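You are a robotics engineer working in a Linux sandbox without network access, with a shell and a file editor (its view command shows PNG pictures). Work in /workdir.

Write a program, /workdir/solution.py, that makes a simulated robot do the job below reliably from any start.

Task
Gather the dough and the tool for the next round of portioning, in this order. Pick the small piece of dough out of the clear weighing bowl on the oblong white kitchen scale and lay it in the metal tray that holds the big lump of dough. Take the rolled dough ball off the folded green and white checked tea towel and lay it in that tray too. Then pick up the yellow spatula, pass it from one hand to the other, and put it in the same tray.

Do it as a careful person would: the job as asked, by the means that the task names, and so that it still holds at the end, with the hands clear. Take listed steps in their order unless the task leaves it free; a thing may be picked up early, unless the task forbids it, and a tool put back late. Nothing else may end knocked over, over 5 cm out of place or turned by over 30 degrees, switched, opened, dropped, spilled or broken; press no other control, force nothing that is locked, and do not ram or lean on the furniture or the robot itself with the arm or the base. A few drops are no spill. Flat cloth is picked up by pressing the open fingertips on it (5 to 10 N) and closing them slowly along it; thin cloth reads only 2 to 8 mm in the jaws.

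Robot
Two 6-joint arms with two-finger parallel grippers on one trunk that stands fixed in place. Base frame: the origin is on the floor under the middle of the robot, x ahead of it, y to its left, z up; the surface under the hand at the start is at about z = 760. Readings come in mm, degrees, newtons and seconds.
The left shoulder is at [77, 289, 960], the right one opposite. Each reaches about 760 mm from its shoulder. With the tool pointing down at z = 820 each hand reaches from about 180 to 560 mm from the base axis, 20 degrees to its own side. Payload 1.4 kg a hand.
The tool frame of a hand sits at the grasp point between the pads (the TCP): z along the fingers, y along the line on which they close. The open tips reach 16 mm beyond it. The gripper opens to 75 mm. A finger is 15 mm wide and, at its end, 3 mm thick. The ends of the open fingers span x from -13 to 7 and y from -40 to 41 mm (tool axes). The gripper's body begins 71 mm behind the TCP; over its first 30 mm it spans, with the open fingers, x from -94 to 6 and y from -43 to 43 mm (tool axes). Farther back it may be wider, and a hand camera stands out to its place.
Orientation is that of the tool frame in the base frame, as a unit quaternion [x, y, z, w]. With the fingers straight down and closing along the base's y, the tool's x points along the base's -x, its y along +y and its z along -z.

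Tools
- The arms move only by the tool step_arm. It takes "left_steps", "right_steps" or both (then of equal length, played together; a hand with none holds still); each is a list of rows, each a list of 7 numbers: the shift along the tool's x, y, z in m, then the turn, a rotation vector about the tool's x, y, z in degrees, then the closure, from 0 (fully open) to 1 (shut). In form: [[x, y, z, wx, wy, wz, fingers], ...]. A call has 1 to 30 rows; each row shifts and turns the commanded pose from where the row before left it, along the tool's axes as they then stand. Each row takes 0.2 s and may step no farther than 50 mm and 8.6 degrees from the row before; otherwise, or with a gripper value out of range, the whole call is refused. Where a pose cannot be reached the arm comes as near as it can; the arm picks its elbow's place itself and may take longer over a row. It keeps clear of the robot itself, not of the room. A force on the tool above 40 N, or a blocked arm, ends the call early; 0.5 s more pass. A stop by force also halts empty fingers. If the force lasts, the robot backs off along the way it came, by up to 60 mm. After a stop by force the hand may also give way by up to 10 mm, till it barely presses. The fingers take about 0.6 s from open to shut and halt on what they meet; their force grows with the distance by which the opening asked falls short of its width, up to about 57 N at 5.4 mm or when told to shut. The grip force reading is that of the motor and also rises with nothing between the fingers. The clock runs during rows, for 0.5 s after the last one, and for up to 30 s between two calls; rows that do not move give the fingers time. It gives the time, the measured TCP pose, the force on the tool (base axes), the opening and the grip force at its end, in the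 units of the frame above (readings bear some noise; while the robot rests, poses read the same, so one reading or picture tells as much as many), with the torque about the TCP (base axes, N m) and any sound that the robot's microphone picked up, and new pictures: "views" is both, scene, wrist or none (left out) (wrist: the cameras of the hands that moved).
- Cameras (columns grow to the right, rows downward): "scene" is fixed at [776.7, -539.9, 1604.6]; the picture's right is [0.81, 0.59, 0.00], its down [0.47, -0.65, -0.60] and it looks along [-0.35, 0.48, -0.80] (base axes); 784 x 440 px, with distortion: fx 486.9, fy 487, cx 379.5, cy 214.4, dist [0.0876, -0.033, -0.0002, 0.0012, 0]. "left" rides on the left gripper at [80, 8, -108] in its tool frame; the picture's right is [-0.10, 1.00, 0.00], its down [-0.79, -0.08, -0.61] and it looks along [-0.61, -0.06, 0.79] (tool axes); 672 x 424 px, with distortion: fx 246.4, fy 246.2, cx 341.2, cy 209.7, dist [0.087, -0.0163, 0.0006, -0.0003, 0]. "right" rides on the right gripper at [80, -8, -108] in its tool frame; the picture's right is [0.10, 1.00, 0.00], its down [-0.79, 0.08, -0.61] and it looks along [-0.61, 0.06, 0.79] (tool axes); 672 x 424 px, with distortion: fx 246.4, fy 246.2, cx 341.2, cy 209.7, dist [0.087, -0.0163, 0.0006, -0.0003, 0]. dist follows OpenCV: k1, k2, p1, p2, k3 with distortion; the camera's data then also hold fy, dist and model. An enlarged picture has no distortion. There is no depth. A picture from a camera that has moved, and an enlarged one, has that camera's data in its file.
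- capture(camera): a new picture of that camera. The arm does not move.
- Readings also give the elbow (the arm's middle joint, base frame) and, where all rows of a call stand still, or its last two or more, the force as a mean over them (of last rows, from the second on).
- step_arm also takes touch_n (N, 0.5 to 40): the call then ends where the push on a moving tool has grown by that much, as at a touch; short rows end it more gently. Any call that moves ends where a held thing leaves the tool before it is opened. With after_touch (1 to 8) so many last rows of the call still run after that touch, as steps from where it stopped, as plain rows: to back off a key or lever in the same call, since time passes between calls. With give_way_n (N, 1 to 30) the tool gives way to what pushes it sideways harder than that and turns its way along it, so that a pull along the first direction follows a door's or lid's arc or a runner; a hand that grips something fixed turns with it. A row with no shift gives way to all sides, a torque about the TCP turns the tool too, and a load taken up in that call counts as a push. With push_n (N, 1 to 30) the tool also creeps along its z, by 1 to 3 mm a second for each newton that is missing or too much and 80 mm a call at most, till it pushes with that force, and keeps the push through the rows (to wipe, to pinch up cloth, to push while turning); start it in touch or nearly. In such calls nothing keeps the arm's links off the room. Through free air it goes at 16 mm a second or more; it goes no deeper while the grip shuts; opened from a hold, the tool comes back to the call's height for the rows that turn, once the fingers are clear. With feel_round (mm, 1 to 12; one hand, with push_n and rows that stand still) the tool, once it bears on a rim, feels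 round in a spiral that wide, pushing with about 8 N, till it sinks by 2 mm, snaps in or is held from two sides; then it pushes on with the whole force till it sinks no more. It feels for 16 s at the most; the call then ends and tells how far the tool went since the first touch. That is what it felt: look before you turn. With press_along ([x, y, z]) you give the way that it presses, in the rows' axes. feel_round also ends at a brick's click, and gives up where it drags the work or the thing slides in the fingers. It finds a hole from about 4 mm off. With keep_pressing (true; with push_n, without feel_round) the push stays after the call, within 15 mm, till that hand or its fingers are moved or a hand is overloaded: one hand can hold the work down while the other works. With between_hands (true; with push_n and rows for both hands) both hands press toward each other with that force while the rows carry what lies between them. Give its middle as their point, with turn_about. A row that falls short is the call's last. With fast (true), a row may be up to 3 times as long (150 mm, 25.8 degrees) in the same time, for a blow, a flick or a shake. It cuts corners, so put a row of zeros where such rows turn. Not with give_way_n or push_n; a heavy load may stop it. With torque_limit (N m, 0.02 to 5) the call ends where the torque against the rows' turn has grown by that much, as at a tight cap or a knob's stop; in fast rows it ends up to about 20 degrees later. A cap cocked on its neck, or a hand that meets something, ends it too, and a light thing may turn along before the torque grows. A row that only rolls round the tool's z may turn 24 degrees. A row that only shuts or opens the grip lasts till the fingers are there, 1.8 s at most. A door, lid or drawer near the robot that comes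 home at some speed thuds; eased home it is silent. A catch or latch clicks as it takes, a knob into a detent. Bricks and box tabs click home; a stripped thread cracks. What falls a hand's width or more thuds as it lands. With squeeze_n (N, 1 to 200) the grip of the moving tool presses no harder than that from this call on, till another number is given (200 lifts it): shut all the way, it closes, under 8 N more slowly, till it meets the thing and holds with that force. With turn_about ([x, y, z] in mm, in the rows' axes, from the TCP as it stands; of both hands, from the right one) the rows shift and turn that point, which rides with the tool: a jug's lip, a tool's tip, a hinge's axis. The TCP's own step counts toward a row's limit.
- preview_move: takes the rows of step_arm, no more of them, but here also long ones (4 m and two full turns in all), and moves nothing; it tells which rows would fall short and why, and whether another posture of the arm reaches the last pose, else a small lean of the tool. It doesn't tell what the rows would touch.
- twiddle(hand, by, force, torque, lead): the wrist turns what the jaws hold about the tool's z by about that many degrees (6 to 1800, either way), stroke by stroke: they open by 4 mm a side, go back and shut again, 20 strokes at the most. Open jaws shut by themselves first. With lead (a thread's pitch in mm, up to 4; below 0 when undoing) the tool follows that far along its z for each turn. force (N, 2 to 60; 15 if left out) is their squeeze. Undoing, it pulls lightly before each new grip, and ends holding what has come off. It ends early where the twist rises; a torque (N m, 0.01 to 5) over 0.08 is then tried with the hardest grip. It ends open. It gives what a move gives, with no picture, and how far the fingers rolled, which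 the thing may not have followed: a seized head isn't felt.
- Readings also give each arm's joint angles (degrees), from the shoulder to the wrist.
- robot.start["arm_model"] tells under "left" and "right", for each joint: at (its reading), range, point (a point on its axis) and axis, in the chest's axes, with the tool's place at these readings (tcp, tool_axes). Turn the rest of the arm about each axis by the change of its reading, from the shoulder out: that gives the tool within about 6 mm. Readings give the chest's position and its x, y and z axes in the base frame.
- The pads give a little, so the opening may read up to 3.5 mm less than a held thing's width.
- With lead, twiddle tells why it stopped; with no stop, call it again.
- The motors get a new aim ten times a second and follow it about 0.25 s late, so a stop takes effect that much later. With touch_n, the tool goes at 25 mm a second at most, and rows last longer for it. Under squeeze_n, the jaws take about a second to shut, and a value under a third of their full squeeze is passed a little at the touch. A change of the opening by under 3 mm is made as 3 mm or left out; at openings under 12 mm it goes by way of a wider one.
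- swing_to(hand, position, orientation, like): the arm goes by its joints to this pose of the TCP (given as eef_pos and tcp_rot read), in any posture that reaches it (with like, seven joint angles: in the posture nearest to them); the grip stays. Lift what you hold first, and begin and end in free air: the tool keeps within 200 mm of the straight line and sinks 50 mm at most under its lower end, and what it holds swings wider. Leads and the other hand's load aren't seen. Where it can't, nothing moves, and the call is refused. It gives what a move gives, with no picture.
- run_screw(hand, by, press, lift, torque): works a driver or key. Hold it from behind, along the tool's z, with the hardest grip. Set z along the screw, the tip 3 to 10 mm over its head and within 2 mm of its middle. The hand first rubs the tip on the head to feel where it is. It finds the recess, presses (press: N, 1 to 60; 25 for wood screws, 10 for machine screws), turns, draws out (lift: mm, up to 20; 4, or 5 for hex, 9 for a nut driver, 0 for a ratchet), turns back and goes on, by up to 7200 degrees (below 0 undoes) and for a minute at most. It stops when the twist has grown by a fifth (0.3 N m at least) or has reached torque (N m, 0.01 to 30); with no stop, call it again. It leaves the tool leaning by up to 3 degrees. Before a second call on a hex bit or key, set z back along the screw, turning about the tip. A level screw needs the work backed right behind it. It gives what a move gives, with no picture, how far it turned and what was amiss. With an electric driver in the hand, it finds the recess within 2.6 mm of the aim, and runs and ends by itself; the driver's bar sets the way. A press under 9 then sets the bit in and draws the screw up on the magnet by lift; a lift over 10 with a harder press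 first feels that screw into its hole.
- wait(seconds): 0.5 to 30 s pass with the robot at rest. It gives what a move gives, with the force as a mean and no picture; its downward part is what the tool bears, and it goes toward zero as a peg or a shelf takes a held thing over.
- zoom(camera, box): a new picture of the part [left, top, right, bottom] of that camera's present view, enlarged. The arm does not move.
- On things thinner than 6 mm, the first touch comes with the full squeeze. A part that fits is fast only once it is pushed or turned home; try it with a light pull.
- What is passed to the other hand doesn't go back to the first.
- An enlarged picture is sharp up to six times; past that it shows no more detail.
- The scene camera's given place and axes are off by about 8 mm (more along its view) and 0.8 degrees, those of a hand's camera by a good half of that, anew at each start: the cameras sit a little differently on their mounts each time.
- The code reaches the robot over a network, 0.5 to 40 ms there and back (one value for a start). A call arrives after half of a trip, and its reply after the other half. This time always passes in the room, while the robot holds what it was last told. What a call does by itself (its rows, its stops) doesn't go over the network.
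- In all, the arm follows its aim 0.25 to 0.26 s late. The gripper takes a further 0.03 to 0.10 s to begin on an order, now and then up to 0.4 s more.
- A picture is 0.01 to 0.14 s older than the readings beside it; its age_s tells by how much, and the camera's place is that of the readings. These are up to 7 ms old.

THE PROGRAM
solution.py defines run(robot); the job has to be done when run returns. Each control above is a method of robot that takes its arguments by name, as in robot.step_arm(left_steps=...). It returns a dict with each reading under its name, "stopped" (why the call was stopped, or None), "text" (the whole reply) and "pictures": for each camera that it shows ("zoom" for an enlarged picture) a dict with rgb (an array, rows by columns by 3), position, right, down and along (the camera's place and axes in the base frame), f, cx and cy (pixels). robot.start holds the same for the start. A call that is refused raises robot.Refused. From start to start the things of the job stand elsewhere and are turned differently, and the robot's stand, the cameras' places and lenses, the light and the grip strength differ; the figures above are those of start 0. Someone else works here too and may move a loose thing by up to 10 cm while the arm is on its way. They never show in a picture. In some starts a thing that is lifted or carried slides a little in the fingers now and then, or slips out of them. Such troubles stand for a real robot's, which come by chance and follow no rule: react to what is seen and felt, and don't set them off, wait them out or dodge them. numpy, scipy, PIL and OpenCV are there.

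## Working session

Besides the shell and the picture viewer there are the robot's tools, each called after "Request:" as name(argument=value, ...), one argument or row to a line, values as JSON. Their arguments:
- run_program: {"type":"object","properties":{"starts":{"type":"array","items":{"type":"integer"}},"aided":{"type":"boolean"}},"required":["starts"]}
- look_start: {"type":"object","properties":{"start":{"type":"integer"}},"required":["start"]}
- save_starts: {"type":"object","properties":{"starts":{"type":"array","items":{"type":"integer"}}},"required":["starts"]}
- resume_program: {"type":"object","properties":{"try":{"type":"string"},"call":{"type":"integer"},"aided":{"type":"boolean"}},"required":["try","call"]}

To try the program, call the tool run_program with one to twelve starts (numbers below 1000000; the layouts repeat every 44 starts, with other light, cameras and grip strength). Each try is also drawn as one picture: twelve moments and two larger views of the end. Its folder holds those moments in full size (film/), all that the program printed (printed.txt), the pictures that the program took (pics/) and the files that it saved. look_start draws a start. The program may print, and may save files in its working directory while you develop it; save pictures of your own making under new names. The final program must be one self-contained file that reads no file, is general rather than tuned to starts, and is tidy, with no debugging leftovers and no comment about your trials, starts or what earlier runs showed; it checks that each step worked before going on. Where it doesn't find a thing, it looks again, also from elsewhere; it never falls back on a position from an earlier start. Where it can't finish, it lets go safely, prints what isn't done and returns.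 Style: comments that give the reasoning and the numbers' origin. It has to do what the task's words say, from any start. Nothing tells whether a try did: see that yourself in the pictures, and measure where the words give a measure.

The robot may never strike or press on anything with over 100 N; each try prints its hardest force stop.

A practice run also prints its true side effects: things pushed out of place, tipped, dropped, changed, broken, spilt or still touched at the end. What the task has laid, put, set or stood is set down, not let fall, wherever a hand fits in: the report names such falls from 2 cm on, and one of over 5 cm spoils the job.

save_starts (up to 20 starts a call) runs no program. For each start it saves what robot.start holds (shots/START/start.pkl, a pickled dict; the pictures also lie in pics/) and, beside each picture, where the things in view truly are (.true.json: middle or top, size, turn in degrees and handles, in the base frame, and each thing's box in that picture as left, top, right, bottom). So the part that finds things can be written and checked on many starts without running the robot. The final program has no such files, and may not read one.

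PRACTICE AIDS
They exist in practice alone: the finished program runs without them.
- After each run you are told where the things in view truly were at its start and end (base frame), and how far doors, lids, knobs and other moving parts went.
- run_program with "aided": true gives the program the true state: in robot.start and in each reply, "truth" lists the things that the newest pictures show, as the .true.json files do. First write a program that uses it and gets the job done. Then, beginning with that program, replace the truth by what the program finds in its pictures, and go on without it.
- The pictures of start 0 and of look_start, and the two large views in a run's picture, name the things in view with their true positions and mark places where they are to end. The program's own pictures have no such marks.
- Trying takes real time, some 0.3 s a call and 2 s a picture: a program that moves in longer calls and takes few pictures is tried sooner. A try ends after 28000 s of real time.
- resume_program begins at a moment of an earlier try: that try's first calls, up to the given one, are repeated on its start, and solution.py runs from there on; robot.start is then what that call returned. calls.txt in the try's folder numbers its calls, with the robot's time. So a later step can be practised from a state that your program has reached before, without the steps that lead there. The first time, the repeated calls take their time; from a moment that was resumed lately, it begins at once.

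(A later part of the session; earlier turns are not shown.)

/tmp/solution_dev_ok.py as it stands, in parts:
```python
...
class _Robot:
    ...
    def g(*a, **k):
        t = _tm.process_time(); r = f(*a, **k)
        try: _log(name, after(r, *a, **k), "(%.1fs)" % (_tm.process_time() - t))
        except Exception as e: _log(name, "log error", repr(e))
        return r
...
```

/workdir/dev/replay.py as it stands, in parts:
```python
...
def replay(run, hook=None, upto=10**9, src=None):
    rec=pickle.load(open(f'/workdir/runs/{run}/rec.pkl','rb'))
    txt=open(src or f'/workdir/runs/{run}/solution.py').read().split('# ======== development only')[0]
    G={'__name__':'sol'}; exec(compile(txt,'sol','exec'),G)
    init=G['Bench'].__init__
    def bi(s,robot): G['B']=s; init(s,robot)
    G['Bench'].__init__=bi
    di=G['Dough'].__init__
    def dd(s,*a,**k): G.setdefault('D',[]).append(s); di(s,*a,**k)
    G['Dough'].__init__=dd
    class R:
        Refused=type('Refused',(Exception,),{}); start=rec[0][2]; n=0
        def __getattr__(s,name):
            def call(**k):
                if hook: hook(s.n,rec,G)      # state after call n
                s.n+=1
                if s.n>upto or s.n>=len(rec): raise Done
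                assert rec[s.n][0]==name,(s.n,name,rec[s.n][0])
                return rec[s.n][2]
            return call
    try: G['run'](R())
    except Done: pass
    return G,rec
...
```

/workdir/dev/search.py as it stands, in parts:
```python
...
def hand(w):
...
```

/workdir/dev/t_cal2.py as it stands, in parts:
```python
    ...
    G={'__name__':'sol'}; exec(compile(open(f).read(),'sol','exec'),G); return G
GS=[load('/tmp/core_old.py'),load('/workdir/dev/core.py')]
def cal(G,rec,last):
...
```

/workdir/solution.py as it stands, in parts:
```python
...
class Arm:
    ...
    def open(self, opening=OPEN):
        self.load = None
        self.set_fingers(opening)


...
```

Request:
run_program(
  starts=[2023,2058,2107,2128,2161,2207,2261,2313,2364,2377,2431,2485],
)

```text
start 2023: the program ran to its end; ended at 537 s after 270 calls; force stops 0; side effects: none; picture: runs/067_start2023/film.png
truly, at the start (base frame, mm): dough piece middle [253.0, -727.0, 812.0]; work tray top [408.0, -522.0, 763.0], turned -131.0 degrees; dough ball middle [142.0, -467.0, 786.0]; spatula middle [229.0, -161.0, 763.0], turned -8.0 degrees; work tray middle [408.0, -522.0, 774.0], turned -131.0 degrees; folded tea towel middle [142.0, -431.0, 768.0], turned -135.0 degrees; dough ball middle [503.0, -294.0, 773.0]; dough piece middle [445.0, -475.0, 770.0]; dough ball middle [510.0, -372.0, 774.0]; dough piece middle [403.0, -540.0, 773.0]; dough ball middle [535.0, -330.0, 774.0]; dough ball middle [545.0, -402.0, 773.0]; dough piece middle [397.0, -574.0, 771.0]; dough piece middle [422.0, -563.0, 772.0]; dough ball middle [570.0, -294.0, 772.0]; dough ball middle [567.0, -358.0, 772.0]
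truly, at the end (base frame, mm): dough piece middle [339.0, -570.0, 771.0]; work tray top [408.0, -523.0, 763.0], turned -131.0 degrees; dough ball middle [396.0, -491.0, 774.0]; spatula middle [322.0, -471.0, 766.0], turned -133.0 degrees; work tray middle [408.0, -523.0, 774.0], turned -131.0 degrees; folded tea towel middle [143.0, -431.0, 768.0], turned -135.0 degrees; scale zero button middle [180.0, -644.0, 787.0], slid to -0.0 (shut 0.0, open 2.0); scale power button middle [267.0, -658.0, 787.0], slid to -0.0 (shut 0.0, open 2.0); dough piece middle [403.0, -540.0, 773.0]; dough piece middle [397.0, -574.0, 771.0]; dough piece middle [422.0, -564.0, 772.0]; dough piece middle [445.0, -475.0, 770.0]; weighing bowl middle [210.0, -748.0, 833.0], turned 170.0 degrees; dough piece middle [413.0, -613.0, 770.0]; kitchen scale middle [212.0, -713.0, 780.0], turned 171.0 degrees; dough piece middle [435.0, -598.0, 771.0]
truly, parts that move: scale zero button slides from 0 (shut) to 2 (open) mm: -0 at the start, -0 to -0 on the way, -0 at the end; scale power button slides from 0 (shut) to 2 (open) mm: -0 at the start, -0 to -0 on the way, -0 at the end; round scale tare button slides from 0 (shut) to 2 (open) mm: -0 at the start, -0 to -0 on the way, -0 at the end; round scale power button slides from 0 (shut) to 2 (open) mm: -0 at the start, -0 to -0 on the way, -0 at the end
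the dough ball: it isn't in the right hand any more

start 2058: the program ran to its end; ended at 335 s after 174 calls; force stops 0; side effects: none; picture: runs/067_start2058/film.png
truly, at the start (base frame, mm): dough piece middle [288.0, -692.0, 812.0]; work tray top [443.0, -487.0, 763.0], turned -131.0 degrees; dough ball middle [177.0, -431.0, 786.0]; spatula middle [232.0, -179.0, 763.0], turned -48.0 degrees; work tray middle [443.0, -487.0, 774.0], turned -131.0 degrees; folded tea towel middle [177.0, -396.0, 768.0], turned -135.0 degrees; dough piece middle [438.0, -505.0, 773.0]; dough piece middle [480.0, -440.0, 770.0]; dough piece middle [432.0, -539.0, 771.0]; scale zero button middle [215.0, -609.0, 787.0], slid to -0.0 (shut 0.0, open 2.0); scale power button middle [302.0, -622.0, 787.0], slid to -0.0 (shut 0.0, open 2.0); dough piece middle [457.0, -528.0, 772.0]; dough piece middle [447.0, -577.0, 770.0]; dough piece middle [470.0, -563.0, 771.0]; dough ball middle [545.0, -337.0, 774.0]; dough lump middle [551.0, -490.0, 780.0]
truly, at the end (base frame, mm): dough piece middle [380.0, -532.0, 771.0]; work tray top [443.0, -487.0, 763.0], turned -131.0 degrees; dough ball middle [479.0, -387.0, 773.0]; spatula middle [361.0, -434.0, 766.0], turned 55.0 degrees; work tray middle [443.0, -487.0, 774.0], turned -131.0 degrees; folded tea towel middle [177.0, -395.0, 768.0], turned -135.0 degrees; scale zero button middle [215.0, -609.0, 787.0], slid to -0.0 (shut 0.0, open 2.0); scale power button middle [302.0, -622.0, 787.0], slid to -0.0 (shut 0.0, open 2.0); weighing bowl middle [244.0, -701.0, 833.0], turned 173.0 degrees; kitchen scale middle [248.0, -677.0, 780.0], turned 171.0 degrees; dough piece middle [438.0, -505.0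, 773.0]; dough piece middle [432.0, -539.0, 771.0]; dough piece middle [457.0, -528.0, 772.0]; dough piece middle [447.0, -577.0, 770.0]; dough piece middle [480.0, -440.0, 770.0]; dough piece middle [470.0, -563.0, 771.0]
truly, parts that move: scale zero button slides from 0 (shut) to 2 (open) mm: -0 at the start, -0 to -0 on the way, -0 at the end; scale power button slides from 0 (shut) to 2 (open) mm: -0 at the start, -0 to -0 on the way, -0 at the end; round scale tare button slides from 0 (shut) to 2 (open) mm: -0 at the start, -0 to -0 on the way, -0 at the end; round scale power button slides from 0 (shut) to 2 (open) mm: -0 at the start, -0 to -0 on the way, -0 at the end

start 2107: the program ran to its end; ended at 327 s after 170 calls; force stops 0; side effects: none; picture: runs/067_start2107/film.png
truly, at the start (base frame, mm): dough piece middle [288.0, -692.0, 812.0]; work tray top [443.0, -487.0, 763.0], turned -131.0 degrees; dough ball middle [177.0, -431.0, 786.0]; spatula middle [310.0, -154.0, 763.0], turned -45.0 degrees; work tray middle [443.0, -487.0, 774.0], turned -131.0 degrees; folded tea towel middle [177.0, -396.0, 768.0], turned -135.0 degrees; dough piece middle [439.0, -504.0, 773.0]; scale zero button middle [215.0, -609.0, 787.0], slid to -0.0 (shut 0.0, open 2.0); dough piece middle [480.0, -440.0, 770.0]; scale power button middle [302.0, -622.0, 787.0], slid to -0.0 (shut 0.0, open 2.0); dough piece middle [432.0, -539.0, 771.0]; dough piece middle [457.0, -528.0, 772.0]; dough piece middle [448.0, -577.0, 770.0]; dough piece middle [470.0, -562.0, 771.0]; dough ball middle [545.0, -337.0, 774.0]; weighing bowl middle [243.0, -707.0, 833.0], turned 171.0 degrees
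truly, at the end (base frame, mm): dough piece middle [372.0, -537.0, 771.0]; work tray top [443.0, -487.0, 763.0], turned -131.0 degrees; dough ball middle [462.0, -612.0, 776.0]; spatula middle [393.0, -423.0, 766.0], turned 49.0 degrees; work tray middle [443.0, -487.0, 774.0], turned -131.0 degrees; folded tea towel middle [177.0, -395.0, 768.0], turned -135.0 degrees; scale zero button middle [215.0, -609.0, 787.0], slid to -0.0 (shut 0.0, open 2.0); scale power button middle [302.0, -622.0, 787.0], slid to -0.0 (shut 0.0, open 2.0); weighing bowl middle [243.0, -707.0, 833.0], turned 171.0 degrees; kitchen scale middle [248.0, -677.0, 780.0], turned 171.0 degrees; dough piece middle [439.0, -504.0, 773.0]; dough piece middle [432.0, -539.0, 771.0]; dough piece middle [457.0, -528.0, 772.0]; dough piece middle [440.0, -584.0, 771.0]; dough piece middle [480.0, -440.0, 770.0]; dough piece middle [470.0, -562.0, 771.0]
truly, parts that move: scale zero button slides from 0 (shut) to 2 (open) mm: -0 at the start, -0 to -0 on the way, -0 at the end; scale power button slides from 0 (shut) to 2 (open) mm: -0 at the start, -0 to -0 on the way, -0 at the end; round scale tare button slides from 0 (shut) to 2 (open) mm: -0 at the start, -0 to -0 on the way, -0 at the end; round scale power button slides from 0 (shut) to 2 (open) mm: -0 at the start, -0 to -0 on the way, -0 at the end

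start 2128: the program ran to its end; ended at 335 s after 172 calls; force stops 0; side effects: none; picture: runs/067_start2128/film.png
truly, at the start (base frame, mm): dough piece middle [253.0, -727.0, 812.0]; work tray top [408.0, -522.0, 763.0], turned -131.0 degrees; dough ball middle [142.0, -467.0, 786.0]; spatula middle [231.0, -135.0, 763.0], turned -88.0 degrees; work tray middle [408.0, -522.0, 774.0], turned -131.0 degrees; folded tea towel middle [142.0, -431.0, 768.0], turned -135.0 degrees; dough piece middle [445.0, -475.0, 770.0]; dough piece middle [403.0, -540.0, 773.0]; dough ball middle [503.0, -294.0, 773.0]; dough ball middle [510.0, -372.0, 774.0]; dough piece middle [397.0, -574.0, 771.0]; dough piece middle [422.0, -563.0, 772.0]; scale zero button middle [180.0, -644.0, 787.0], slid to -0.0 (shut 0.0, open 2.0); dough ball middle [535.0, -330.0, 774.0]; scale power button middle [267.0, -658.0, 787.0], slid to -0.0 (shut 0.0, open 2.0); dough ball middle [545.0, -402.0, 773.0]
truly, at the end (base frame, mm): dough piece middle [343.0, -567.0, 771.0]; work tray top [408.0, -522.0, 763.0], turned -131.0 degrees; dough ball middle [378.0, -493.0, 773.0]; spatula middle [348.0, -452.0, 766.0], turned 46.0 degrees; work tray middle [408.0, -522.0, 774.0], turned -131.0 degrees; folded tea towel middle [142.0, -431.0, 768.0], turned -135.0 degrees; scale zero button middle [180.0, -644.0, 787.0], slid to -0.0 (shut 0.0, open 2.0); scale power button middle [267.0, -658.0, 787.0], slid to -0.0 (shut 0.0, open 2.0); dough piece middle [403.0, -540.0, 773.0]; dough piece middle [397.0, -574.0, 771.0]; dough piece middle [422.0, -563.0, 772.0]; dough piece middle [445.0, -475.0, 770.0]; weighing bowl middle [209.0, -744.0, 833.0], turned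 171.0 degrees; dough piece middle [412.0, -613.0, 770.0]; kitchen scale middle [212.0, -713.0, 780.0], turned 171.0 degrees; dough piece middle [435.0, -598.0, 771.0]
truly, parts that move: scale zero button slides from 0 (shut) to 2 (open) mm: -0 at the start, -0 to -0 on the way, -0 at the end; scale power button slides from 0 (shut) to 2 (open) mm: -0 at the start, -0 to -0 on the way, -0 at the end; round scale power button slides from 0 (shut) to 2 (open) mm: -0 at the start, -0 to -0 on the way, -0 at the end; round scale tare button slides from 0 (shut) to 2 (open) mm: -0 at the start, -0 to -0 on the way, -0 at the end

start 2161: the program ran to its end; ended at 538 s after 247 calls; force stops 0; side effects: none; picture: runs/067_start2161/film.png
truly, at the start (base frame, mm): dough piece middle [763.0, 218.0, 812.0]; work tray top [558.0, 373.0, 763.0], turned -41.0 degrees; dough ball middle [502.0, 106.0, 786.0]; spatula middle [255.0, 189.0, 763.0], turned -15.0 degrees; work tray middle [558.0, 373.0, 774.0], turned -41.0 degrees; folded tea towel middle [467.0, 106.0, 768.0], turned -45.0 degrees; dough ball middle [330.0, 468.0, 773.0]; dough ball middle [366.0, 499.0, 774.0]; dough ball middle [407.0, 474.0, 774.0]; dough ball middle [329.0, 535.0, 772.0]; dough ball middle [393.0, 532.0, 772.0]; dough piece middle [510.0, 410.0, 770.0]; dough ball middle [299.0, 566.0, 774.0]; dough ball middle [438.0, 510.0, 773.0]; tray of dough balls middle [311.0, 560.0, 774.0], turned -42.0 degrees; dough ball middle [361.0, 568.0, 773.0]
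truly, at the end (base frame, mm): dough piece middle [551.0, 256.0, 771.0]; work tray top [558.0, 373.0, 763.0], turned -41.0 degrees; dough ball middle [417.0, 363.0, 773.0]; spatula middle [543.0, 315.0, 766.0], turned -12.0 degrees; work tray middle [558.0, 373.0, 774.0], turned -41.0 degrees; dough ball middle [330.0, 468.0, 773.0]; dough ball middle [299.0, 566.0, 774.0]; dough ball middle [329.0, 535.0, 772.0]; dough ball middle [263.0, 603.0, 773.0]; tray of dough balls middle [311.0, 560.0, 774.0], turned -42.0 degrees; dough ball middle [366.0, 499.0, 774.0]; dough ball middle [224.0, 625.0, 774.0]; dough ball middle [318.0, 605.0, 773.0]; dough ball middle [361.0, 568.0, 773.0]; dough ball middle [285.0, 630.0, 772.0]; dough ball middle [407.0, 474.0, 774.0]
truly, parts that move: scale zero button slides from 0 (shut) to 2 (open) mm: -0 at the start, -0 to -0 on the way, -0 at the end; scale power button slides from 0 (shut) to 2 (open) mm: -0 at the start, -0 to 0.1 on the way, -0 at the end; round scale tare button slides from 0 (shut) to 2 (open) mm: -0 at the start, -0 to -0 on the way, -0 at the end; round scale power button slides from 0 (shut) to 2 (open) mm: -0 at the start, -0 to -0 on the way, -0 at the end
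the spatula: the right arm can't reach [256. 194. 776.]

start 2207: the program ran to its end; ended at 592 s after 269 calls; force stops 0; side effects: none; picture: runs/067_start2207/film.png
truly, at the start (base frame, mm): dough piece middle [743.0, -136.0, 812.0]; work tray top [708.0, 119.0, 763.0], turned -86.0 degrees; dough ball middle [480.0, -30.0, 786.0]; spatula middle [351.0, 207.0, 763.0], turned 172.0 degrees; work tray middle [708.0, 119.0, 774.0], turned -86.0 degrees; folded tea towel middle [455.0, -5.0, 768.0], turned -90.0 degrees; scale zero button middle [632.0, -129.0, 787.0], slid to -0.0 (shut 0.0, open 2.0); dough ball middle [614.0, 347.0, 773.0]
truly, at the end (base frame, mm): dough piece middle [681.0, 31.0, 771.0]; work tray top [708.0, 119.0, 763.0], turned -86.0 degrees; dough ball middle [676.0, 125.0, 773.0]; spatula middle [623.0, 118.0, 766.0], turned 93.0 degrees; work tray middle [708.0, 119.0, 774.0], turned -86.0 degrees
truly, parts that move: scale zero button slides from 0 (shut) to 2 (open) mm: -0 at the start, -0 to -0 on the way, -0 at the end; scale power button slides from 0 (shut) to 2 (open) mm: -0 at the start, -0 to -0 on the way, -0 at the end; round scale tare button slides from 0 (shut) to 2 (open) mm: -0 at the start, -0 to -0 on the way, -0 at the end; round scale power button slides from 0 (shut) to 2 (open) mm: -0 at the start, -0 to -0 on the way, -0 at the end
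the spatula: the right fingers missed the handle

start 2261: the program ran to its end; ended at 507 s after 240 calls; force stops 0; side effects: none; picture: runs/067_start2261/film.png
truly, at the start (base frame, mm): dough piece middle [743.0, -336.0, 812.0]; work tray top [708.0, -81.0, 763.0], turned -86.0 degrees; dough ball middle [480.0, -230.0, 786.0]; spatula middle [303.0, -41.0, 763.0], turned -6.0 degrees; work tray middle [708.0, -81.0, 774.0], turned -86.0 degrees; folded tea towel middle [455.0, -205.0, 768.0], turned -90.0 degrees; dough ball middle [614.0, 148.0, 773.0]; scale zero button middle [632.0, -328.0, 787.0], slid to -0.0 (shut 0.0, open 2.0)
truly, at the end (base frame, mm): dough piece middle [702.0, -171.0, 771.0]; work tray top [708.0, -81.0, 763.0], turned -86.0 degrees; dough ball middle [666.0, -67.0, 774.0]; spatula middle [621.0, -94.0, 766.0], turned -88.0 degrees; work tray middle [708.0, -81.0, 774.0], turned -86.0 degrees; folded tea towel middle [455.0, -205.0, 768.0], turned -90.0 degrees
truly, parts that move: scale zero button slides from 0 (shut) to 2 (open) mm: -0 at the start, -0 to -0 on the way, -0 at the end; scale power button slides from 0 (shut) to 2 (open) mm: -0 at the start, -0 to -0 on the way, -0 at the end; round scale tare button slides from 0 (shut) to 2 (open) mm: -0 at the start, -0 to -0 on the way, -0 at the end; round scale power button slides from 0 (shut) to 2 (open) mm: -0 at the start, -0 to -0 on the way, -0 at the end
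the dough ball: the right arm was stopped in row 3 (right hand): the held thing left the tool; the commanded pose is now the measured one

start 2313: the program ran to its end; ended at 502 s after 235 calls; force stops 0; side effects: none; picture: runs/067_start2313/film.png
truly, at the start (base frame, mm): dough piece middle [727.0, 182.0, 812.0]; work tray top [523.0, 337.0, 763.0], turned -41.0 degrees; dough ball middle [467.0, 71.0, 786.0]; spatula middle [244.0, 180.0, 763.0], turned -23.0 degrees; work tray middle [523.0, 337.0, 774.0], turned -41.0 degrees; dough ball middle [294.0, 432.0, 773.0]; dough ball middle [330.0, 464.0, 774.0]; dough ball middle [294.0, 499.0, 772.0]; dough ball middle [372.0, 439.0, 774.0]; dough ball middle [263.0, 530.0, 774.0]; dough ball middle [358.0, 497.0, 772.0]; tray of dough balls middle [276.0, 524.0, 774.0], turned -42.0 degrees; dough ball middle [326.0, 533.0, 773.0]; dough ball middle [403.0, 474.0, 773.0]; dough ball middle [282.0, 569.0, 773.0]; dough ball middle [227.0, 567.0, 773.0]
truly, at the end (base frame, mm): dough piece middle [532.0, 206.0, 771.0]; work tray top [523.0, 338.0, 763.0], turned -41.0 degrees; dough ball middle [491.0, 242.0, 773.0]; spatula middle [479.0, 310.0, 766.0], turned 152.0 degrees; work tray middle [523.0, 338.0, 774.0], turned -41.0 degrees; dough ball middle [294.0, 432.0, 773.0]; dough ball middle [263.0, 530.0, 774.0]; dough ball middle [294.0, 499.0, 772.0]; tray of dough balls middle [276.0, 524.0, 774.0], turned -42.0 degrees; dough ball middle [330.0, 464.0, 774.0]; dough ball middle [227.0, 567.0, 773.0]; dough ball middle [282.0, 569.0, 773.0]; dough ball middle [326.0, 533.0, 773.0]; dough ball middle [188.0, 590.0, 774.0]; dough ball middle [249.0, 595.0, 772.0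]; dough ball middle [358.0, 497.0, 772.0]
truly, parts that move: scale power button slides from 0 (shut) to 2 (open) mm: -0 at the start, -0 to -0 on the way, -0 at the end; scale zero button slides from 0 (shut) to 2 (open) mm: -0 at the start, -0 to -0 on the way, -0 at the end; round scale power button slides from 0 (shut) to 2 (open) mm: -0 at the start, -0 to -0 on the way, -0 at the end; round scale tare button slides from 0 (shut) to 2 (open) mm: -0 at the start, -0 to -0 on the way, -0 at the end

start 2364: the program ran to its end; ended at 502 s after 229 calls; force stops 0; side effects: spatula was dragged, not carried; picture: runs/067_start2364/film.png
truly, at the start (base frame, mm): dough piece middle [763.0, 218.0, 812.0]; work tray top [558.0, 373.0, 763.0], turned -41.0 degrees; dough ball middle [502.0, 106.0, 786.0]; spatula middle [247.0, 198.0, 763.0], turned 50.0 degrees; work tray middle [558.0, 373.0, 774.0], turned -41.0 degrees; dough ball middle [330.0, 468.0, 773.0]; dough ball middle [407.0, 474.0, 774.0]; dough ball middle [366.0, 499.0, 774.0]; dough ball middle [329.0, 535.0, 772.0]; dough ball middle [393.0, 532.0, 772.0]; folded tea towel middle [467.0, 106.0, 768.0], turned -45.0 degrees; dough ball middle [438.0, 510.0, 773.0]; dough piece middle [510.0, 410.0, 770.0]; dough ball middle [299.0, 566.0, 774.0]; tray of dough balls middle [311.0, 560.0, 774.0], turned -42.0 degrees; dough ball middle [361.0, 568.0, 773.0]
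truly, at the end (base frame, mm): dough piece middle [617.0, 306.0, 771.0]; work tray top [558.0, 373.0, 763.0], turned -41.0 degrees; dough ball middle [469.0, 318.0, 773.0]; spatula middle [192.0, 241.0, 763.0], turned 60.0 degrees; work tray middle [558.0, 373.0, 774.0], turned -41.0 degrees; dough ball middle [330.0, 468.0, 773.0]; dough ball middle [299.0, 566.0, 774.0]; dough ball middle [329.0, 535.0, 772.0]; dough ball middle [263.0, 603.0, 773.0]; tray of dough balls middle [311.0, 560.0, 774.0], turned -42.0 degrees; dough ball middle [366.0, 499.0, 774.0]; dough ball middle [224.0, 625.0, 774.0]; dough ball middle [318.0, 605.0, 773.0]; dough ball middle [361.0, 568.0, 773.0]; dough ball middle [285.0, 630.0, 772.0]; dough ball middle [393.0, 532.0, 772.0]
truly, parts that move: scale power button slides from 0 (shut) to 2 (open) mm: -0 at the start, -0 to -0 on the way, -0 at the end; scale zero button slides from 0 (shut) to 2 (open) mm: -0 at the start, -0 to -0 on the way, -0 at the end; round scale tare button slides from 0 (shut) to 2 (open) mm: -0 at the start, -0 to -0 on the way, -0 at the end; round scale power button slides from 0 (shut) to 2 (open) mm: -0 at the start, -0 to -0 on the way, -0 at the end
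the spatula: it has been moved
the spatula: the right arm can't reach [193. 218. 844.]
the spatula: the right arm can't reach [192. 217. 844.]
the spatula: the hands can't both pass the spatula on and reach the tray with it
the spatula: the hands can't both pass the spatula on and reach the tray with it
the spatula: the hands can't both pass the spatula on and reach the tray with it
the spatula: the hands can't both pass the spatula on and reach the tray with it
the spatula: the hands can't both pass the spatula on and reach the tray with it
Stopped: the spatula didn't get into the tray in 8 attempts. Still to be put in the tray: the spatula.

start 2377: the program ran to its end; ended at 336 s after 167 calls; force stops 0; side effects: none; picture: runs/067_start2377/film.png
truly, at the start (base frame, mm): dough piece middle [643.0, -336.0, 812.0]; work tray top [608.0, -81.0, 763.0], turned -86.0 degrees; dough ball middle [380.0, -230.0, 786.0]; spatula middle [235.0, 0.0, 763.0], turned -37.0 degrees; work tray middle [608.0, -81.0, 774.0], turned -86.0 degrees; folded tea towel middle [355.0, -205.0, 768.0], turned -90.0 degrees; dough ball middle [514.0, 147.0, 773.0]; scale zero button middle [532.0, -329.0, 787.0], slid to -0.0 (shut 0.0, open 2.0); dough ball middle [562.0, 144.0, 774.0]; dough ball middle [574.0, 97.0, 774.0]; dough ball middle [561.0, 195.0, 772.0]; dough ball middle [561.0, 239.0, 774.0]; scale power button middle [604.0, -277.0, 787.0], slid to -0.0 (shut 0.0, open 2.0); tray of dough balls middle [566.0, 225.0, 774.0], turned -87.0 degrees; dough ball middle [604.0, 148.0, 772.0]; dough ball middle [620.0, 101.0, 773.0]
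truly, at the end (base frame, mm): dough piece middle [526.0, -125.0, 770.0]; work tray top [609.0, -81.0, 763.0], turned -86.0 degrees; dough ball middle [569.0, -51.0, 773.0]; spatula middle [558.0, -107.0, 766.0], turned -57.0 degrees; work tray middle [609.0, -81.0, 774.0], turned -86.0 degrees; folded tea towel middle [355.0, -205.0, 768.0], turned -90.0 degrees; scale zero button middle [532.0, -329.0, 787.0], slid to -0.0 (shut 0.0, open 2.0); dough ball middle [550.0, 334.0, 774.0]; weighing bowl middle [624.0, -380.0, 833.0], turned -145.0 degrees
truly, parts that move: scale zero button slides from 0 (shut) to 2 (open) mm: -0 at the start, -0 to -0 on the way, -0 at the end; scale power button slides from 0 (shut) to 2 (open) mm: -0 at the start, -0 to -0 on the way, -0 at the end; round scale tare button slides from 0 (shut) to 2 (open) mm: -0 at the start, -0 to -0 on the way, -0 at the end; round scale power button slides from 0 (shut) to 2 (open) mm: -0 at the start, -0 to -0 on the way, -0 at the end
the dough ball: the right arm was stopped in row 5 (right hand): the held thing left the tool; the commanded pose is now the measured one

start 2431: the program ran to its end; ended at 312 s after 158 calls; force stops 0; side effects: none; picture: runs/067_start2431/film.png
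truly, at the start (base frame, mm): dough piece middle [643.0, -336.0, 812.0]; work tray top [608.0, -81.0, 763.0], turned -86.0 degrees; dough ball middle [380.0, -230.0, 786.0]; spatula middle [247.0, 40.0, 763.0], turned 112.0 degrees; work tray middle [608.0, -81.0, 774.0], turned -86.0 degrees; folded tea towel middle [355.0, -205.0, 768.0], turned -90.0 degrees; scale zero button middle [532.0, -328.0, 787.0], slid to -0.0 (shut 0.0, open 2.0); dough ball middle [514.0, 148.0, 773.0]; scale power button middle [604.0, -277.0, 787.0], slid to -0.0 (shut 0.0, open 2.0); dough piece middle [617.0, -97.0, 773.0]; dough ball middle [561.0, 145.0, 774.0]; dough piece middle [601.0, -21.0, 770.0]; dough piece middle [637.0, -125.0, 771.0]; dough ball middle [574.0, 97.0, 774.0]; dough ball middle [561.0, 195.0, 772.0]; dough piece middle [647.0, -100.0, 772.0]
truly, at the end (base frame, mm): dough piece middle [604.0, -170.0, 771.0]; work tray top [608.0, -81.0, 763.0], turned -86.0 degrees; dough ball middle [513.0, -109.0, 773.0]; spatula middle [557.0, -73.0, 766.0], turned 95.0 degrees; work tray middle [608.0, -81.0, 774.0], turned -86.0 degrees; folded tea towel middle [355.0, -205.0, 768.0], turned -90.0 degrees; scale zero button middle [532.0, -328.0, 787.0], slid to -0.0 (shut 0.0, open 2.0)
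truly, parts that move: scale zero button slides from 0 (shut) to 2 (open) mm: -0 at the start, -0 to -0 on the way, -0 at the end; scale power button slides from 0 (shut) to 2 (open) mm: -0 at the start, -0 to -0 on the way, -0 at the end; round scale tare button slides from 0 (shut) to 2 (open) mm: -0 at the start, -0 to -0 on the way, -0 at the end; round scale power button slides from 0 (shut) to 2 (open) mm: -0 at the start, -0 to -0 on the way, -0 at the end

start 2485: the program ran to its end; ended at 461 s after 236 calls; force stops 0; side effects: none; picture: runs/067_start2485/film.png
truly, at the start (base frame, mm): dough piece middle [693.0, -336.0, 812.0]; work tray top [658.0, -81.0, 763.0], turned -86.0 degrees; dough ball middle [430.0, -230.0, 786.0]; spatula middle [296.0, 48.0, 763.0], turned 38.0 degrees; work tray middle [658.0, -81.0, 774.0], turned -86.0 degrees; folded tea towel middle [405.0, -205.0, 768.0], turned -90.0 degrees; dough ball middle [564.0, 148.0, 773.0]; scale zero button middle [582.0, -328.0, 787.0], slid to -0.0 (shut 0.0, open 2.0); dough ball middle [611.0, 145.0, 774.0]; dough ball middle [611.0, 195.0, 772.0]; dough ball middle [624.0, 97.0, 774.0]; dough ball middle [611.0, 239.0, 774.0]; scale power button middle [654.0, -277.0, 787.0], slid to -0.0 (shut 0.0, open 2.0); tray of dough balls middle [616.0, 226.0, 774.0], turned -87.0 degrees; dough ball middle [654.0, 148.0, 772.0]; dough ball middle [612.0, 291.0, 773.0]
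truly, at the end (base frame, mm): dough piece middle [648.0, -157.0, 771.0]; work tray top [658.0, -81.0, 763.0], turned -86.0 degrees; dough ball middle [615.0, -82.0, 774.0]; spatula middle [574.0, -54.0, 766.0], turned 89.0 degrees; work tray middle [658.0, -81.0, 774.0], turned -86.0 degrees; folded tea towel middle [405.0, -205.0, 768.0], turned -90.0 degrees
truly, parts that move: scale zero button slides from 0 (shut) to 2 (open) mm: -0 at the start, -0 to -0 on the way, -0 at the end; scale power button slides from 0 (shut) to 2 (open) mm: -0 at the start, -0 to -0 on the way, -0 at the end; round scale tare button slides from 0 (shut) to 2 (open) mm: -0 at the start, -0 to -0 on the way, -0 at the end; round scale power button slides from 0 (shut) to 2 (open) mm: -0 at the start, -0 to -0 on the way, -0 at the end
the dough ball: it isn't in the right hand any more
```

View /workdir/runs/067_start2364/film.png

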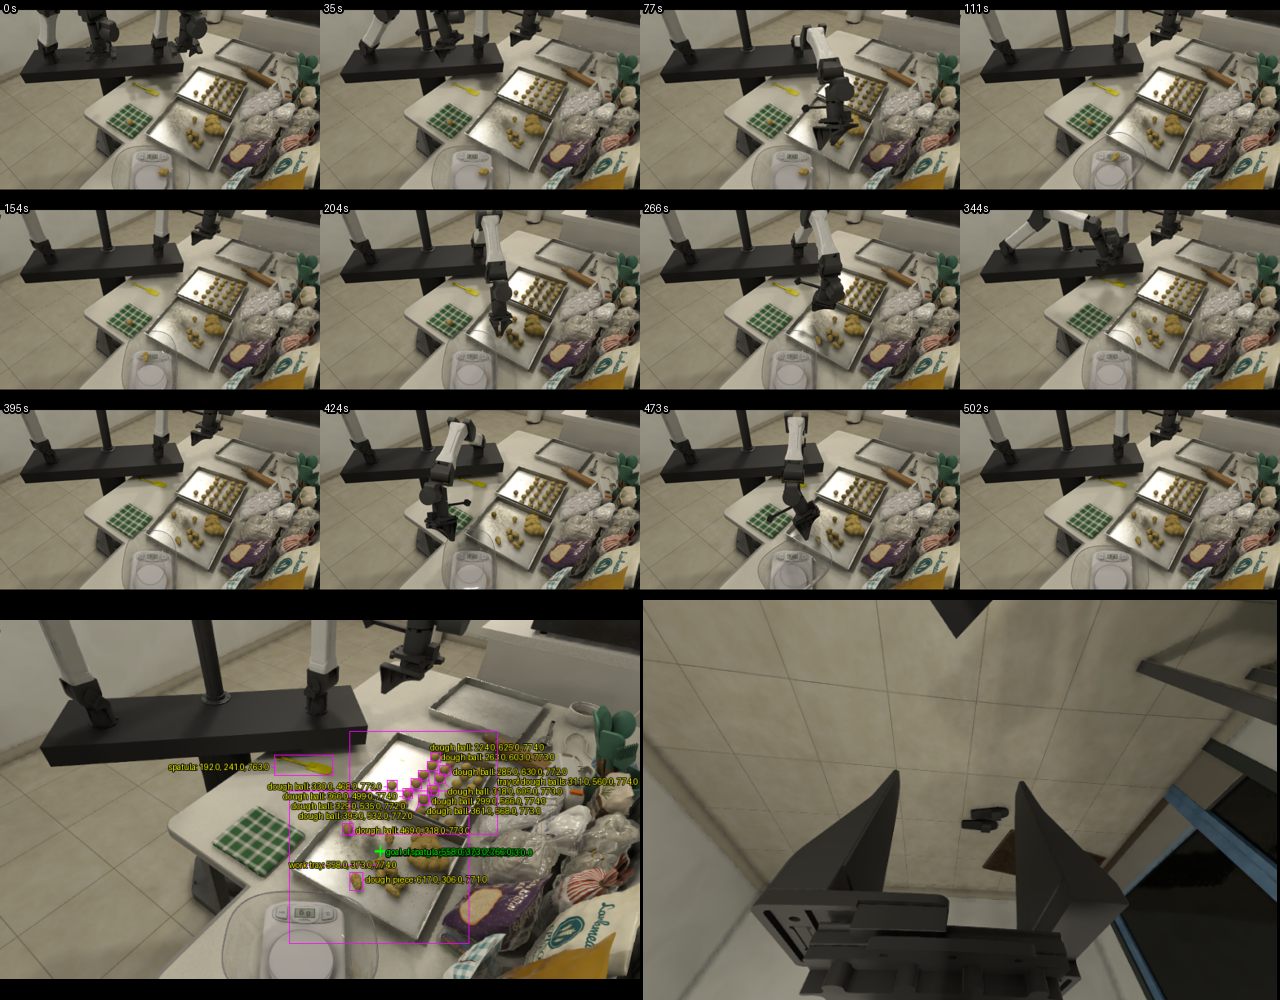

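```bash
cd /workdir; tail -62 runs/067_start2364/calls.txt | tr '\n' ';'; ls runs/067_start2364/pics | grep png | tail -22 | tr '\n' ' '; sed -n '/^BY_BLADE/,$p' src/g_plan.py; sed -n '/^class Room/,$p' src/f_move.py
```

```text
168 341.9 s step_arm;169 342.6 s step_arm;170 344.0 s step_arm;171 346.1 s step_arm;172 352.6 s step_arm;173 355.1 s step_arm;174 356.8 s step_arm;175 356.9 s capture;176 365.5 s step_arm;177 368.0 s step_arm;178 369.5 s step_arm;179 370.5 s wait;180 370.5 s capture;181 371.9 s step_arm;182 372.6 s step_arm;183 373.4 s step_arm;184 374.7 s step_arm;185 376.8 s step_arm;186 383.3 s step_arm;187 385.6 s step_arm;188 387.6 s step_arm;189 387.6 s capture;190 391.1 s capture;191 395.3 s capture;192 398.9 s capture;193 401.9 s capture;194 405.1 s capture;195 414.0 s step_arm;196 417.0 s step_arm;197 420.8 s step_arm;198 424.0 s step_arm;199 424.0 s capture;200 426.6 s step_arm;201 429.3 s step_arm;202 432.0 s step_arm;203 434.7 s step_arm;204 437.5 s step_arm;205 437.5 s capture;206 439.9 s step_arm;207 442.0 s step_arm;208 444.4 s step_arm;209 451.4 s step_arm;210 454.1 s step_arm;211 455.6 s step_arm;212 455.6 s capture;213 464.3 s step_arm;214 466.4 s step_arm;215 469.9 s step_arm;216 473.1 s step_arm;217 473.1 s capture;218 476.1 s step_arm;219 479.0 s step_arm;220 481.9 s step_arm;221 483.9 s step_arm;222 485.8 s step_arm;223 485.8 s capture;224 488.8 s step_arm;225 491.2 s step_arm;226 493.5 s step_arm;227 500.0 s step_arm;228 501.5 s step_arm;229 501.5 s capture;161_left.png 171_left.png 173_scene.png 178_right.png 182_right.png 185_right.png 192_scene.png 197_right.png 207_scene.png 212_right.png 222_scene.png 223_scene.png 224_scene.png 225_scene.png 226_scene.png 227_scene.png 232_scene.png 238_scene.png 245_scene.png 250_scene.png 256_scene.png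 262_scene.png BY_BLADE, BY_RING = 0.0, 48.0
WIDE_PARTS = SPATULA[abs(SPATULA[:, 1]) > 7]
CLAMP = np.vstack([points[points[:, 2] > -30] for points in (finger(12, 1), finger(12, -1))])
HANDLE_OPENING, STANDOFF = 36.0, 55.0
TIP_MIDDLE = np.array([1.0, 0.0, TIP])
OVER = turn(X, 180.0)


def backed(poses, distance):
    return poses[0] - distance * poses[1][..., 2], poses[1]


def raised(poses, height):
    return poses[0] + height * Z, poses[1]


def handle_grips(along, yaw, tilt, lean, depth):
    """Tool poses in the spatula's frame: from above, the tips depth past the handle's middle."""
    rots = turn(X, lean) @ turn(Z, yaw) @ turn(Y, tilt) @ DOWN
    # A tip is 10 mm wide; tilted or leant, its lowest corner is what counts.
    rise = 5 * abs(sin(tilt)) + 9 * abs(sin(lean)) - depth
    return np.column_stack([along + 0 * rise, 0 * rise, rise]) - rots @ TIP_MIDDLE, rots


def leeway(grips, points):
    """How far the fingers, shut on the handle in each of some grips, stay from points."""
    return cKDTree(points).query(placed(grips, CLAMP))[0].min(-1)


def plan_spatula_grip(arm, room, lying, along, yaw):
    """The best grip for taking the spatula up, as (cost, tool pose in the spatula's frame)."""
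    tilt, lean = combinations(np.arange(-30, 51, 5), np.arange(-15, 16, 5))
    grips = handle_grips(along, yaw + 0 * tilt, tilt, lean, 3.5)
    poses = chained(lying, grips)
    costs = (strain(arm, poses) + 0.05 * abs(tilt) + 0.4 * abs(lean)
             + 0.5 * (7 - leeway(grips, WIDE_PARTS)).clip(0))
    # The tips are meant to touch, so judge the room from a little higher.
    best, cost = cheapest(costs, lambda i: room.crowding(
        arm, raised(picked(poses, i), 3), HANDLE_OPENING))
    return cost, None if best is None else picked(grips, best)


def plan_spatula_press(arm, room, lying):
    """The best way to put the shut fingertips on the spatula, as (cost, tool pose in its frame)."""
    along, across, yaw, tilt = combinations(np.arange(-75.0, 80, 15), [-10, 0, 10],
                                            np.arange(0, 360, 15), np.arange(-20, 41, 10))
    rots = turn(Z, yaw) @ turn(Y, tilt) @ DOWN
    presses = np.column_stack([along, across, 0 * along]) - rots @ TIP_MIDDLE, rots
    poses = chained(lying, presses)
    edge = np.where(along < -25, 20, 6) - abs(across)  # the blade is the easiest to hit
    costs = strain(arm, poses) + 0.05 * abs(tilt) + np.where(edge > 0, 0.2 * (20 - edge), np.inf)
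    best, cost = cheapest(costs, lambda i: room.crowding(arm, picked(poses, i), 0.0))
    return cost, None if best is None else picked(presses, best)


def spatula_beds(room, tray):
    """The poses in which the spatula fits on the tray's bare floor, and their costs."""
    x, y, yaw = combinations(*[np.arange(-104.0, 105, 13)] * 2, np.arange(0, 360, 15))
    beds = chained(level_pose(tray.lie, TRAY_FLOOR + 3.5),
                   (np.column_stack([x, y, 0 * x]), turn(Z, yaw)))
    outline = placed(beds, SPATULA[SPATULA[:, 2] < -3])
    inside = tray.holds(outline.reshape(-1, 3)).reshape(outline.shape[:2])
    space = (inside * room.space(outline)).min(1)
    return picked(beds, space > 3), 0.3 * (20 - space[space > 3]).clip(0)


def plan_spatula_place(arm, room, beds, grip):
    """The best pose of the hand for laying the spatula down, as (cost, pose).

    Held from below, it is laid face down. Far out the hand has to lean, and sets the blade
    down on an edge, which leaves it 10 mm to tip at the most.
    """
    if not len(beds[1]):
        return np.inf, None
    which, roll = combinations(np.arange(len(beds[1])), np.arange(-30, 31, 10))
    flip = 180 * (grip[1][2, 2] > 0)
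    lying = chained(picked(beds[0], which), (np.zeros(3), turn(X, roll + flip)))
    tips = np.column_stack(combinations([-4, 6.5], [-13, 13], [TIP]))
    blade = np.column_stack(combinations([-50], [-20, 20], [-2.5, 2.5]))
    lowest = placed(lying, np.vstack([placed(grip, tips), blade]))[..., 2].min(1)
    poses = chained((lying[0] + np.outer(TRAY_FLOOR - lowest, Z), lying[1]), grip)
    costs = strain(arm, poses) + beds[1][which] + 0.12 * abs(roll)
    best, cost = cheapest(costs, lambda i: room.crowding(arm, raised(picked(poses, i), 3), 20.0))
    return cost, None if best is None else picked(poses, best)


def taking_grips(giving):
    """Grips from the other face, with the tips 5 mm past the handle, as (cost, grip).

    One camera tells the distance to 5 mm only, so the fingers keep as far as they can from the
    blade, the ring and, with 4 mm more, the giving fingers.
    """
    face = np.zeros(3), OVER if giving[1][2, 2] < 0 else np.eye(3)
    along = np.arange(-8.0, 60, 2)
    for yaw, tilt in itertools.product([0, 180], range(-20, 41, 10)):
        grips = chained(face, handle_grips(*combinations(along, yaw, tilt, 0), 8.5))
        free = np.minimum(leeway(grips, WIDE_PARTS), leeway(grips, placed(giving, CLAMP)) - 4)
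        grip = picked(grips, free.argmax())
        # The camera sees 90 mm of the spatula on its own side of the fingers, 170 mm beyond.
        blind = grip[0][0] > 20 and grip[1][0, 0] < 0
        if free.max() > 8:
            yield 0.02 * abs(tilt) + 0.4 * max(15 - free.max(), 0) + blind, grip


def plan_meeting(giver, taker, room, giving, taking):
    """Where the hands meet, face to face in front of the robot: (cost, the spatula's pose)."""
    x, y, z, swing, dip, spin = combinations(
        np.arange(300, 501, 50), np.arange(-120, 121, 60), [100, 135, 170],
        *[np.arange(-40, 41, 20)] * 2, np.arange(0, 360, 30))
    rots = turn(Z, swing) @ turn(X, dip - 90 * SIDE[giver.hand]) @ turn(Z, spin)
    meetings = np.column_stack([x, y, TABLE + z]), rots @ OVER if giving[1][2, 2] > 0 else rots
    costs = 0.02 * (z - 100) + 0.01 * (abs(swing) + abs(dip)) + 0.005 * (abs(y) + abs(x - 350))
    stops = [(arm, backed(grip, back)) for arm, grip in ((giver, giving), (taker, taking))
             for back in (0, STANDOFF)]
    for arm, grip in stops:
        left = np.isfinite(costs)
        if left.any():
            costs[left] += strain(arm, chained(picked(meetings, left), grip), least=4)

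    def crowding(i):                   # with 25 mm to spare below, since the hands swing in
        lower = raised(picked(meetings, i), -25)
        return (10 - room.gap(placed(lower, SPATULA)).min(1)).clip(0) + sum(
            room.crowding(arm, chained(lower, grip), OPEN) for arm, grip in stops)

    best, cost = cheapest(costs, crowding)
    return cost, None if best is None else picked(meetings, best)


def plan_pass(room, beds, givings):
    """The best of some (cost, giver, taker, giving grip), with all that follows from it.

    Returns the giver, its grip, the taker's grip and the spatula's pose where they meet.
    """
    options = [(cost + more, giver, taker, giving, taking) for cost, giver, taker, giving in givings
               if giving is not None for more, taking in taking_grips(giving)]
    least, best = np.inf, None
    for cost, giver, taker, giving, taking in sorted(options, key=lambda option: option[0]):
        if cost + 2 < least:           # no meeting is free, so don't hunt for gains under 2
            cost += plan_spatula_place(taker, room, beds, taking)[0]
        if cost + 2 < least:
            more, meeting = plan_meeting(giver, taker, room, giving, taking)
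            if cost + more < least:
                least, best = cost + more, (giver, giving, taking, meeting)
    if least > 30:
        raise Trouble("the hands can't both pass the spatula on and reach the tray with it")
    return best
class Room:
    """A map of how high things stand. The hands come from above, so nothing else is needed."""
    CORNER, CELL, SHAPE = np.array([-100.0, -900.0]), 2.0, (560, 900)
    REACHES = (0, 2, 4, 6, 10, 14, 18)         # the distances at which gap() feels sideways

    def __init__(self):
        self.trays, self.checks = [], np.zeros((0, 3))
        self.bowl = self.scale = None  # the bowl's lie, now and in its place on the scale
        self.redraw()

    def index(self, points):
        x, y = np.moveaxis(np.rint((points[..., :2] - self.CORNER) / self.CELL).astype(int), -1, 0)
        return x.clip(0, self.SHAPE[0] - 1) * self.SHAPE[1] + y.clip(0, self.SHAPE[1] - 1)

    def widened(self, heights, reach):
        disc = cv2.getStructuringElement(cv2.MORPH_ELLIPSE, (2 * int(reach / self.CELL) + 1,) * 2)
        return cv2.dilate(heights.reshape(self.SHAPE), disc).ravel()

    def redraw(self):
        grid = self.CORNER + self.CELL * np.column_stack(combinations(*map(np.arange, self.SHAPE)))
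        heights = np.full(len(grid), TABLE, np.float32)

        def stand(where, level):
            np.maximum(heights, np.where(where, level, 0), out=heights)

        def near(points, reach):
            marked = np.zeros(len(grid), np.uint8)
            marked[self.index(points)] = 1
            return self.widened(marked, reach) > 0

        stand(off_beam(np.pad(grid, ((0, 0), (0, 1)))) < 4, BEAM_TOP)
        stand(near(self.checks, 30), TOWEL)
        for tray in self.trays:
            share = TRAY.share(*own_plane(tray.lie, grid))
            stand(share < 1.04, np.where(share < 0.89, TRAY_FLOOR, TRAY.level))
            stand(near(tray.cells()[tray.filled], 4), TRAY_FLOOR + 40)
        if self.bowl is not None:
            # The bowl's floor is flat to 0.62 of the rim and curves up from there. The scale
            # lies crosswise under it, and its keys stand out on one side or the other.
            share = BOWL.share(*own_plane(self.bowl, grid))
            stand(share < 1.02, BOWL_FLOOR + np.interp(share, [0.62, 0.72, 0.8, 1], [0, 4, 15, 63]))
            x, y = own_plane(self.scale, grid)
            stand((abs(x) < 82) & (abs(y) < 140), SCALE)
        self.heights = [self.widened(heights, reach) for reach in self.REACHES]
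        self.spaces = self.CELL * ndimage.distance_transform_edt(
            heights.reshape(self.SHAPE) <= TRAY_FLOOR).ravel()

    def restock(self, tray, filled):
        tray.filled = filled
        self.redraw()

    def level(self, points):
        return self.heights[0][self.index(points)]

    def space(self, points):
        """How far the bare table or tray floor extends round points."""
        return self.spaces[self.index(points)]

    def gap(self, points):
        """The points' distance from the things; below 0, how deep they are in them."""
        index, z = self.index(points), points[..., 2].astype(np.float32)
        gap = z - self.heights[0][index]
        for reach, heights in zip(self.REACHES[1:], self.heights[1:]):
            gap = np.minimum(gap, np.hypot(np.float32(reach), (z - heights[index]).clip(0)))
        return gap

    def crowding(self, arm, poses, opening):
        """By how much an arm's hand at each pose lacks the room that it needs.

        The robot refuses to bring a hand within 8 mm of the beam or about 60 of a shoulder's axis,
        and goes by the readings.
        """
        points = HAND + np.multiply.outer(opening, SPREAD)
        lack = NEEDS - self.gap(placed(poses, points))
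        if poses[0][..., 0].min() < BEAM_FRONT + 200:
            read = placed(forward_kinematics(arm.hand, arm.calibration.joints_for(arm.hand, poses)),
                          points)
            off_shoulder = np.linalg.norm((abs(read) - arm_base("left"))[..., :2], axis=-1)
            lack = np.max([lack, 11 - off_beam(read), 70 - off_shoulder], 0)
        return lack.max(-1).clip(0)


def cheapest(costs, surcharge):
    """The index and value of the least cost + surcharge(indices); the latter is slow and >= 0."""
    order = np.argsort(costs)[:np.isfinite(costs).sum()]
    best = (None, np.inf)
    for first in range(0, len(order), 200):
        batch = order[first:first + 200]
        if costs[batch[0]] >= best[1]:
            break
        totals = costs[batch] + surcharge(batch)
        if totals.min() < best[1]:
            best = (batch[totals.argmin()], totals.min())
    return best


def picked(poses, index):
    return poses[0][index], poses[1][index]


def strain(arm, poses, least=0.0):
    """A cost for poses: none in mid range, some near a joint's limit, endless beyond.

    Those within 20 degrees of one in which the arm has got stuck cost more, so a retry differs.
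    """
    spare = arm.spare(poses)
    stuck = sum((np.linalg.norm(poses[0] - place, axis=-1) < 130)
                & ((poses[1] * rot).sum((-1, -2)) > 1 + 2 * cos(20)) for place, rot in arm.stuck_in)
    return np.where(spare < least, np.inf, (1 - spare / 15).clip(0) * 1.5 + 4 * stuck)


def steepness(axes):
    """By how many degrees axes are off the level."""
    return np.degrees(np.arcsin(abs(axes[..., 2]).clip(0, 1)))


def travel(arm, room, goal):
    """Go to a pose: up as far as needed, across, and down. A load is carried low and slowly."""
    points = np.vstack([HAND + arm.opening * SPREAD] + [arm.load] * (arm.load is not None))
    start, ways = arm.pose, []
    for level in np.arange(min(start[0][2], goal[0][2]), TABLE + 290, 15):
        ends = [arm.above(pose, max(level - pose[0][2], 0)) for pose in (start, goal)]
        joints = between(arm.hand, *(arm.calibration.joints_for(arm.hand, end) for end in ends),
                         np.linspace(0, 1, 40))
        gap = room.gap(placed(arm.calibration.true_pose(arm.hand, joints), points)).min()
        ways.append((gap, ends))
        if gap >= 18:
            break
    up, over = max(ways, key=lambda way: way[0], default=(0, (start, goal)))[1]
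    pace = 45 if arm.load is None else 30
    if up[0][2] > start[0][2] + 1:
        arm.go(up, pace / 2)
    arm.go(over, pace)
    if over[0][2] > goal[0][2] + 1:
        arm.go(goal, pace / 2)
```

```bash
cd /workdir; cat > dev/t_give.py <<'E'
import sys,glob; sys.path.insert(0,'/workdir/dev')
from replay import *
from multiprocessing import Pool
def one(run):
    out=[]
    def hook(n,rec,G):
        if n==0 and '_w' not in G:
            G['_w']=1
            def pp(room,beds,givings,f=G['plan_pass']):
                r=f(room,beds,givings)
                c=[g[0] for g in givings if g[3] is r[1]][0]
                out.append('%s giver %s cost %.1f all %s'%(run,r[0].hand,c,[(g[1].hand[0],round(float(g[0]),1)) for g in givings])); raise Done
            G['plan_pass']=pp
    with contextlib.redirect_stdout(io.StringIO()):
        try: replay(run,hook)
        except Exception as e: out.append(run+repr(e))
    return out
runs={}
for r in sorted(glob.glob('runs/05[4-8]*_start*')+glob.glob('runs/064*')+glob.glob('runs/04[7-9]*')):
    if 'RES=' not in open(r+'/solution.py').read() and glob.glob(r+'/rec.pkl'): runs[int(r.split('start')[1])%44]=r[5:]
sel=[runs[k] for k in (5,25,32,16,34,39,43,7,17,21,1,11) if k in runs]
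for o in Pool(2).map(one,sel,1): print(*o)
E
time OMP_NUM_THREADS=1 OPENBLAS_NUM_THREADS=1 python dev/t_give.py; grep -l "plan_spatula_press" runs/*/solution.py | wc -l
```

```text
058_start313 giver right cost 1.5 all [('l', inf), ('l', 0.0), ('l', inf), ('l', 1.2), ('r', 3.4), ('r', 1.5), ('r', 15.8), ('r', 2.1)]
058_start333 giver right cost 0.0 all [('l', inf), ('l', 0.0), ('l', inf), ('l', 1.2), ('r', 1.0), ('r', 0.0), ('r', 10.7), ('r', 1.2)]
058_start340 giver right cost 1.7 all [('l', 2.1), ('l', 0.0), ('l', 6.9), ('l', 1.2), ('r', inf), ('r', 1.7), ('r', inf), ('r', 2.0)]
058_start324 giver left cost 0.1 all [('l', inf), ('l', 0.1), ('l', inf), ('l', 1.2), ('r', 0.0), ('r', 4.0), ('r', 1.7), ('r', 27.5)]
064_start298 giver left cost 0.5 all [('l', inf), ('l', 0.5), ('l', inf), ('l', 3.6), ('r', 4.2), ('r', 0.0), ('r', 14.1), ('r', 1.7)]
058_start303 giver left cost 0.7 all [('l', inf), ('l', 0.7), ('l', inf), ('l', 1.2), ('r', 0.0), ('r', 0.0), ('r', 1.7), ('r', 1.2)]
064_start43 giver left cost 0.1 all [('l', 62.1), ('l', 0.1), ('l', 71.9), ('l', 1.2), ('r', 58.0), ('r', 0.0), ('r', 63.6), ('r', 4.2)]
058_start315 giver left cost 0.0 all [('l', 0.0), ('l', inf), ('l', 1.7), ('l', inf), ('r', 5.0), ('r', 5.3), ('r', 7.5), ('r', 5.5)]
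058_start325 giver left cost 0.0 all [('l', inf), ('l', 0.0), ('l', 68.1), ('l', 1.2), ('r', 3.7), ('r', 0.0), ('r', 15.8), ('r', 1.2)]
054_start285 giver left cost 2.0 all [('l', 0.0), ('l', 0.0), ('l', 2.0), ('l', 1.2), ('r', inf), ('r', 0.0), ('r', inf), ('r', 1.2)]
049_start265 giver left cost 0.0 all [('l', inf), ('l', 0.0), ('l', inf), ('l', 1.5), ('r', 1.5), ('r', 0.0), ('r', 17.7), ('r', 1.7)]
049_start275 giver left cost 0.0 all [('l', 0.0), ('l', inf), ('l', 1.7), ('l', inf), ('r', 3.0), ('r', 0.0), ('r', 4.8), ('r', 1.2)]
123
real	0m54.177s
user	1m34.878s
sys	0m3.257s
```

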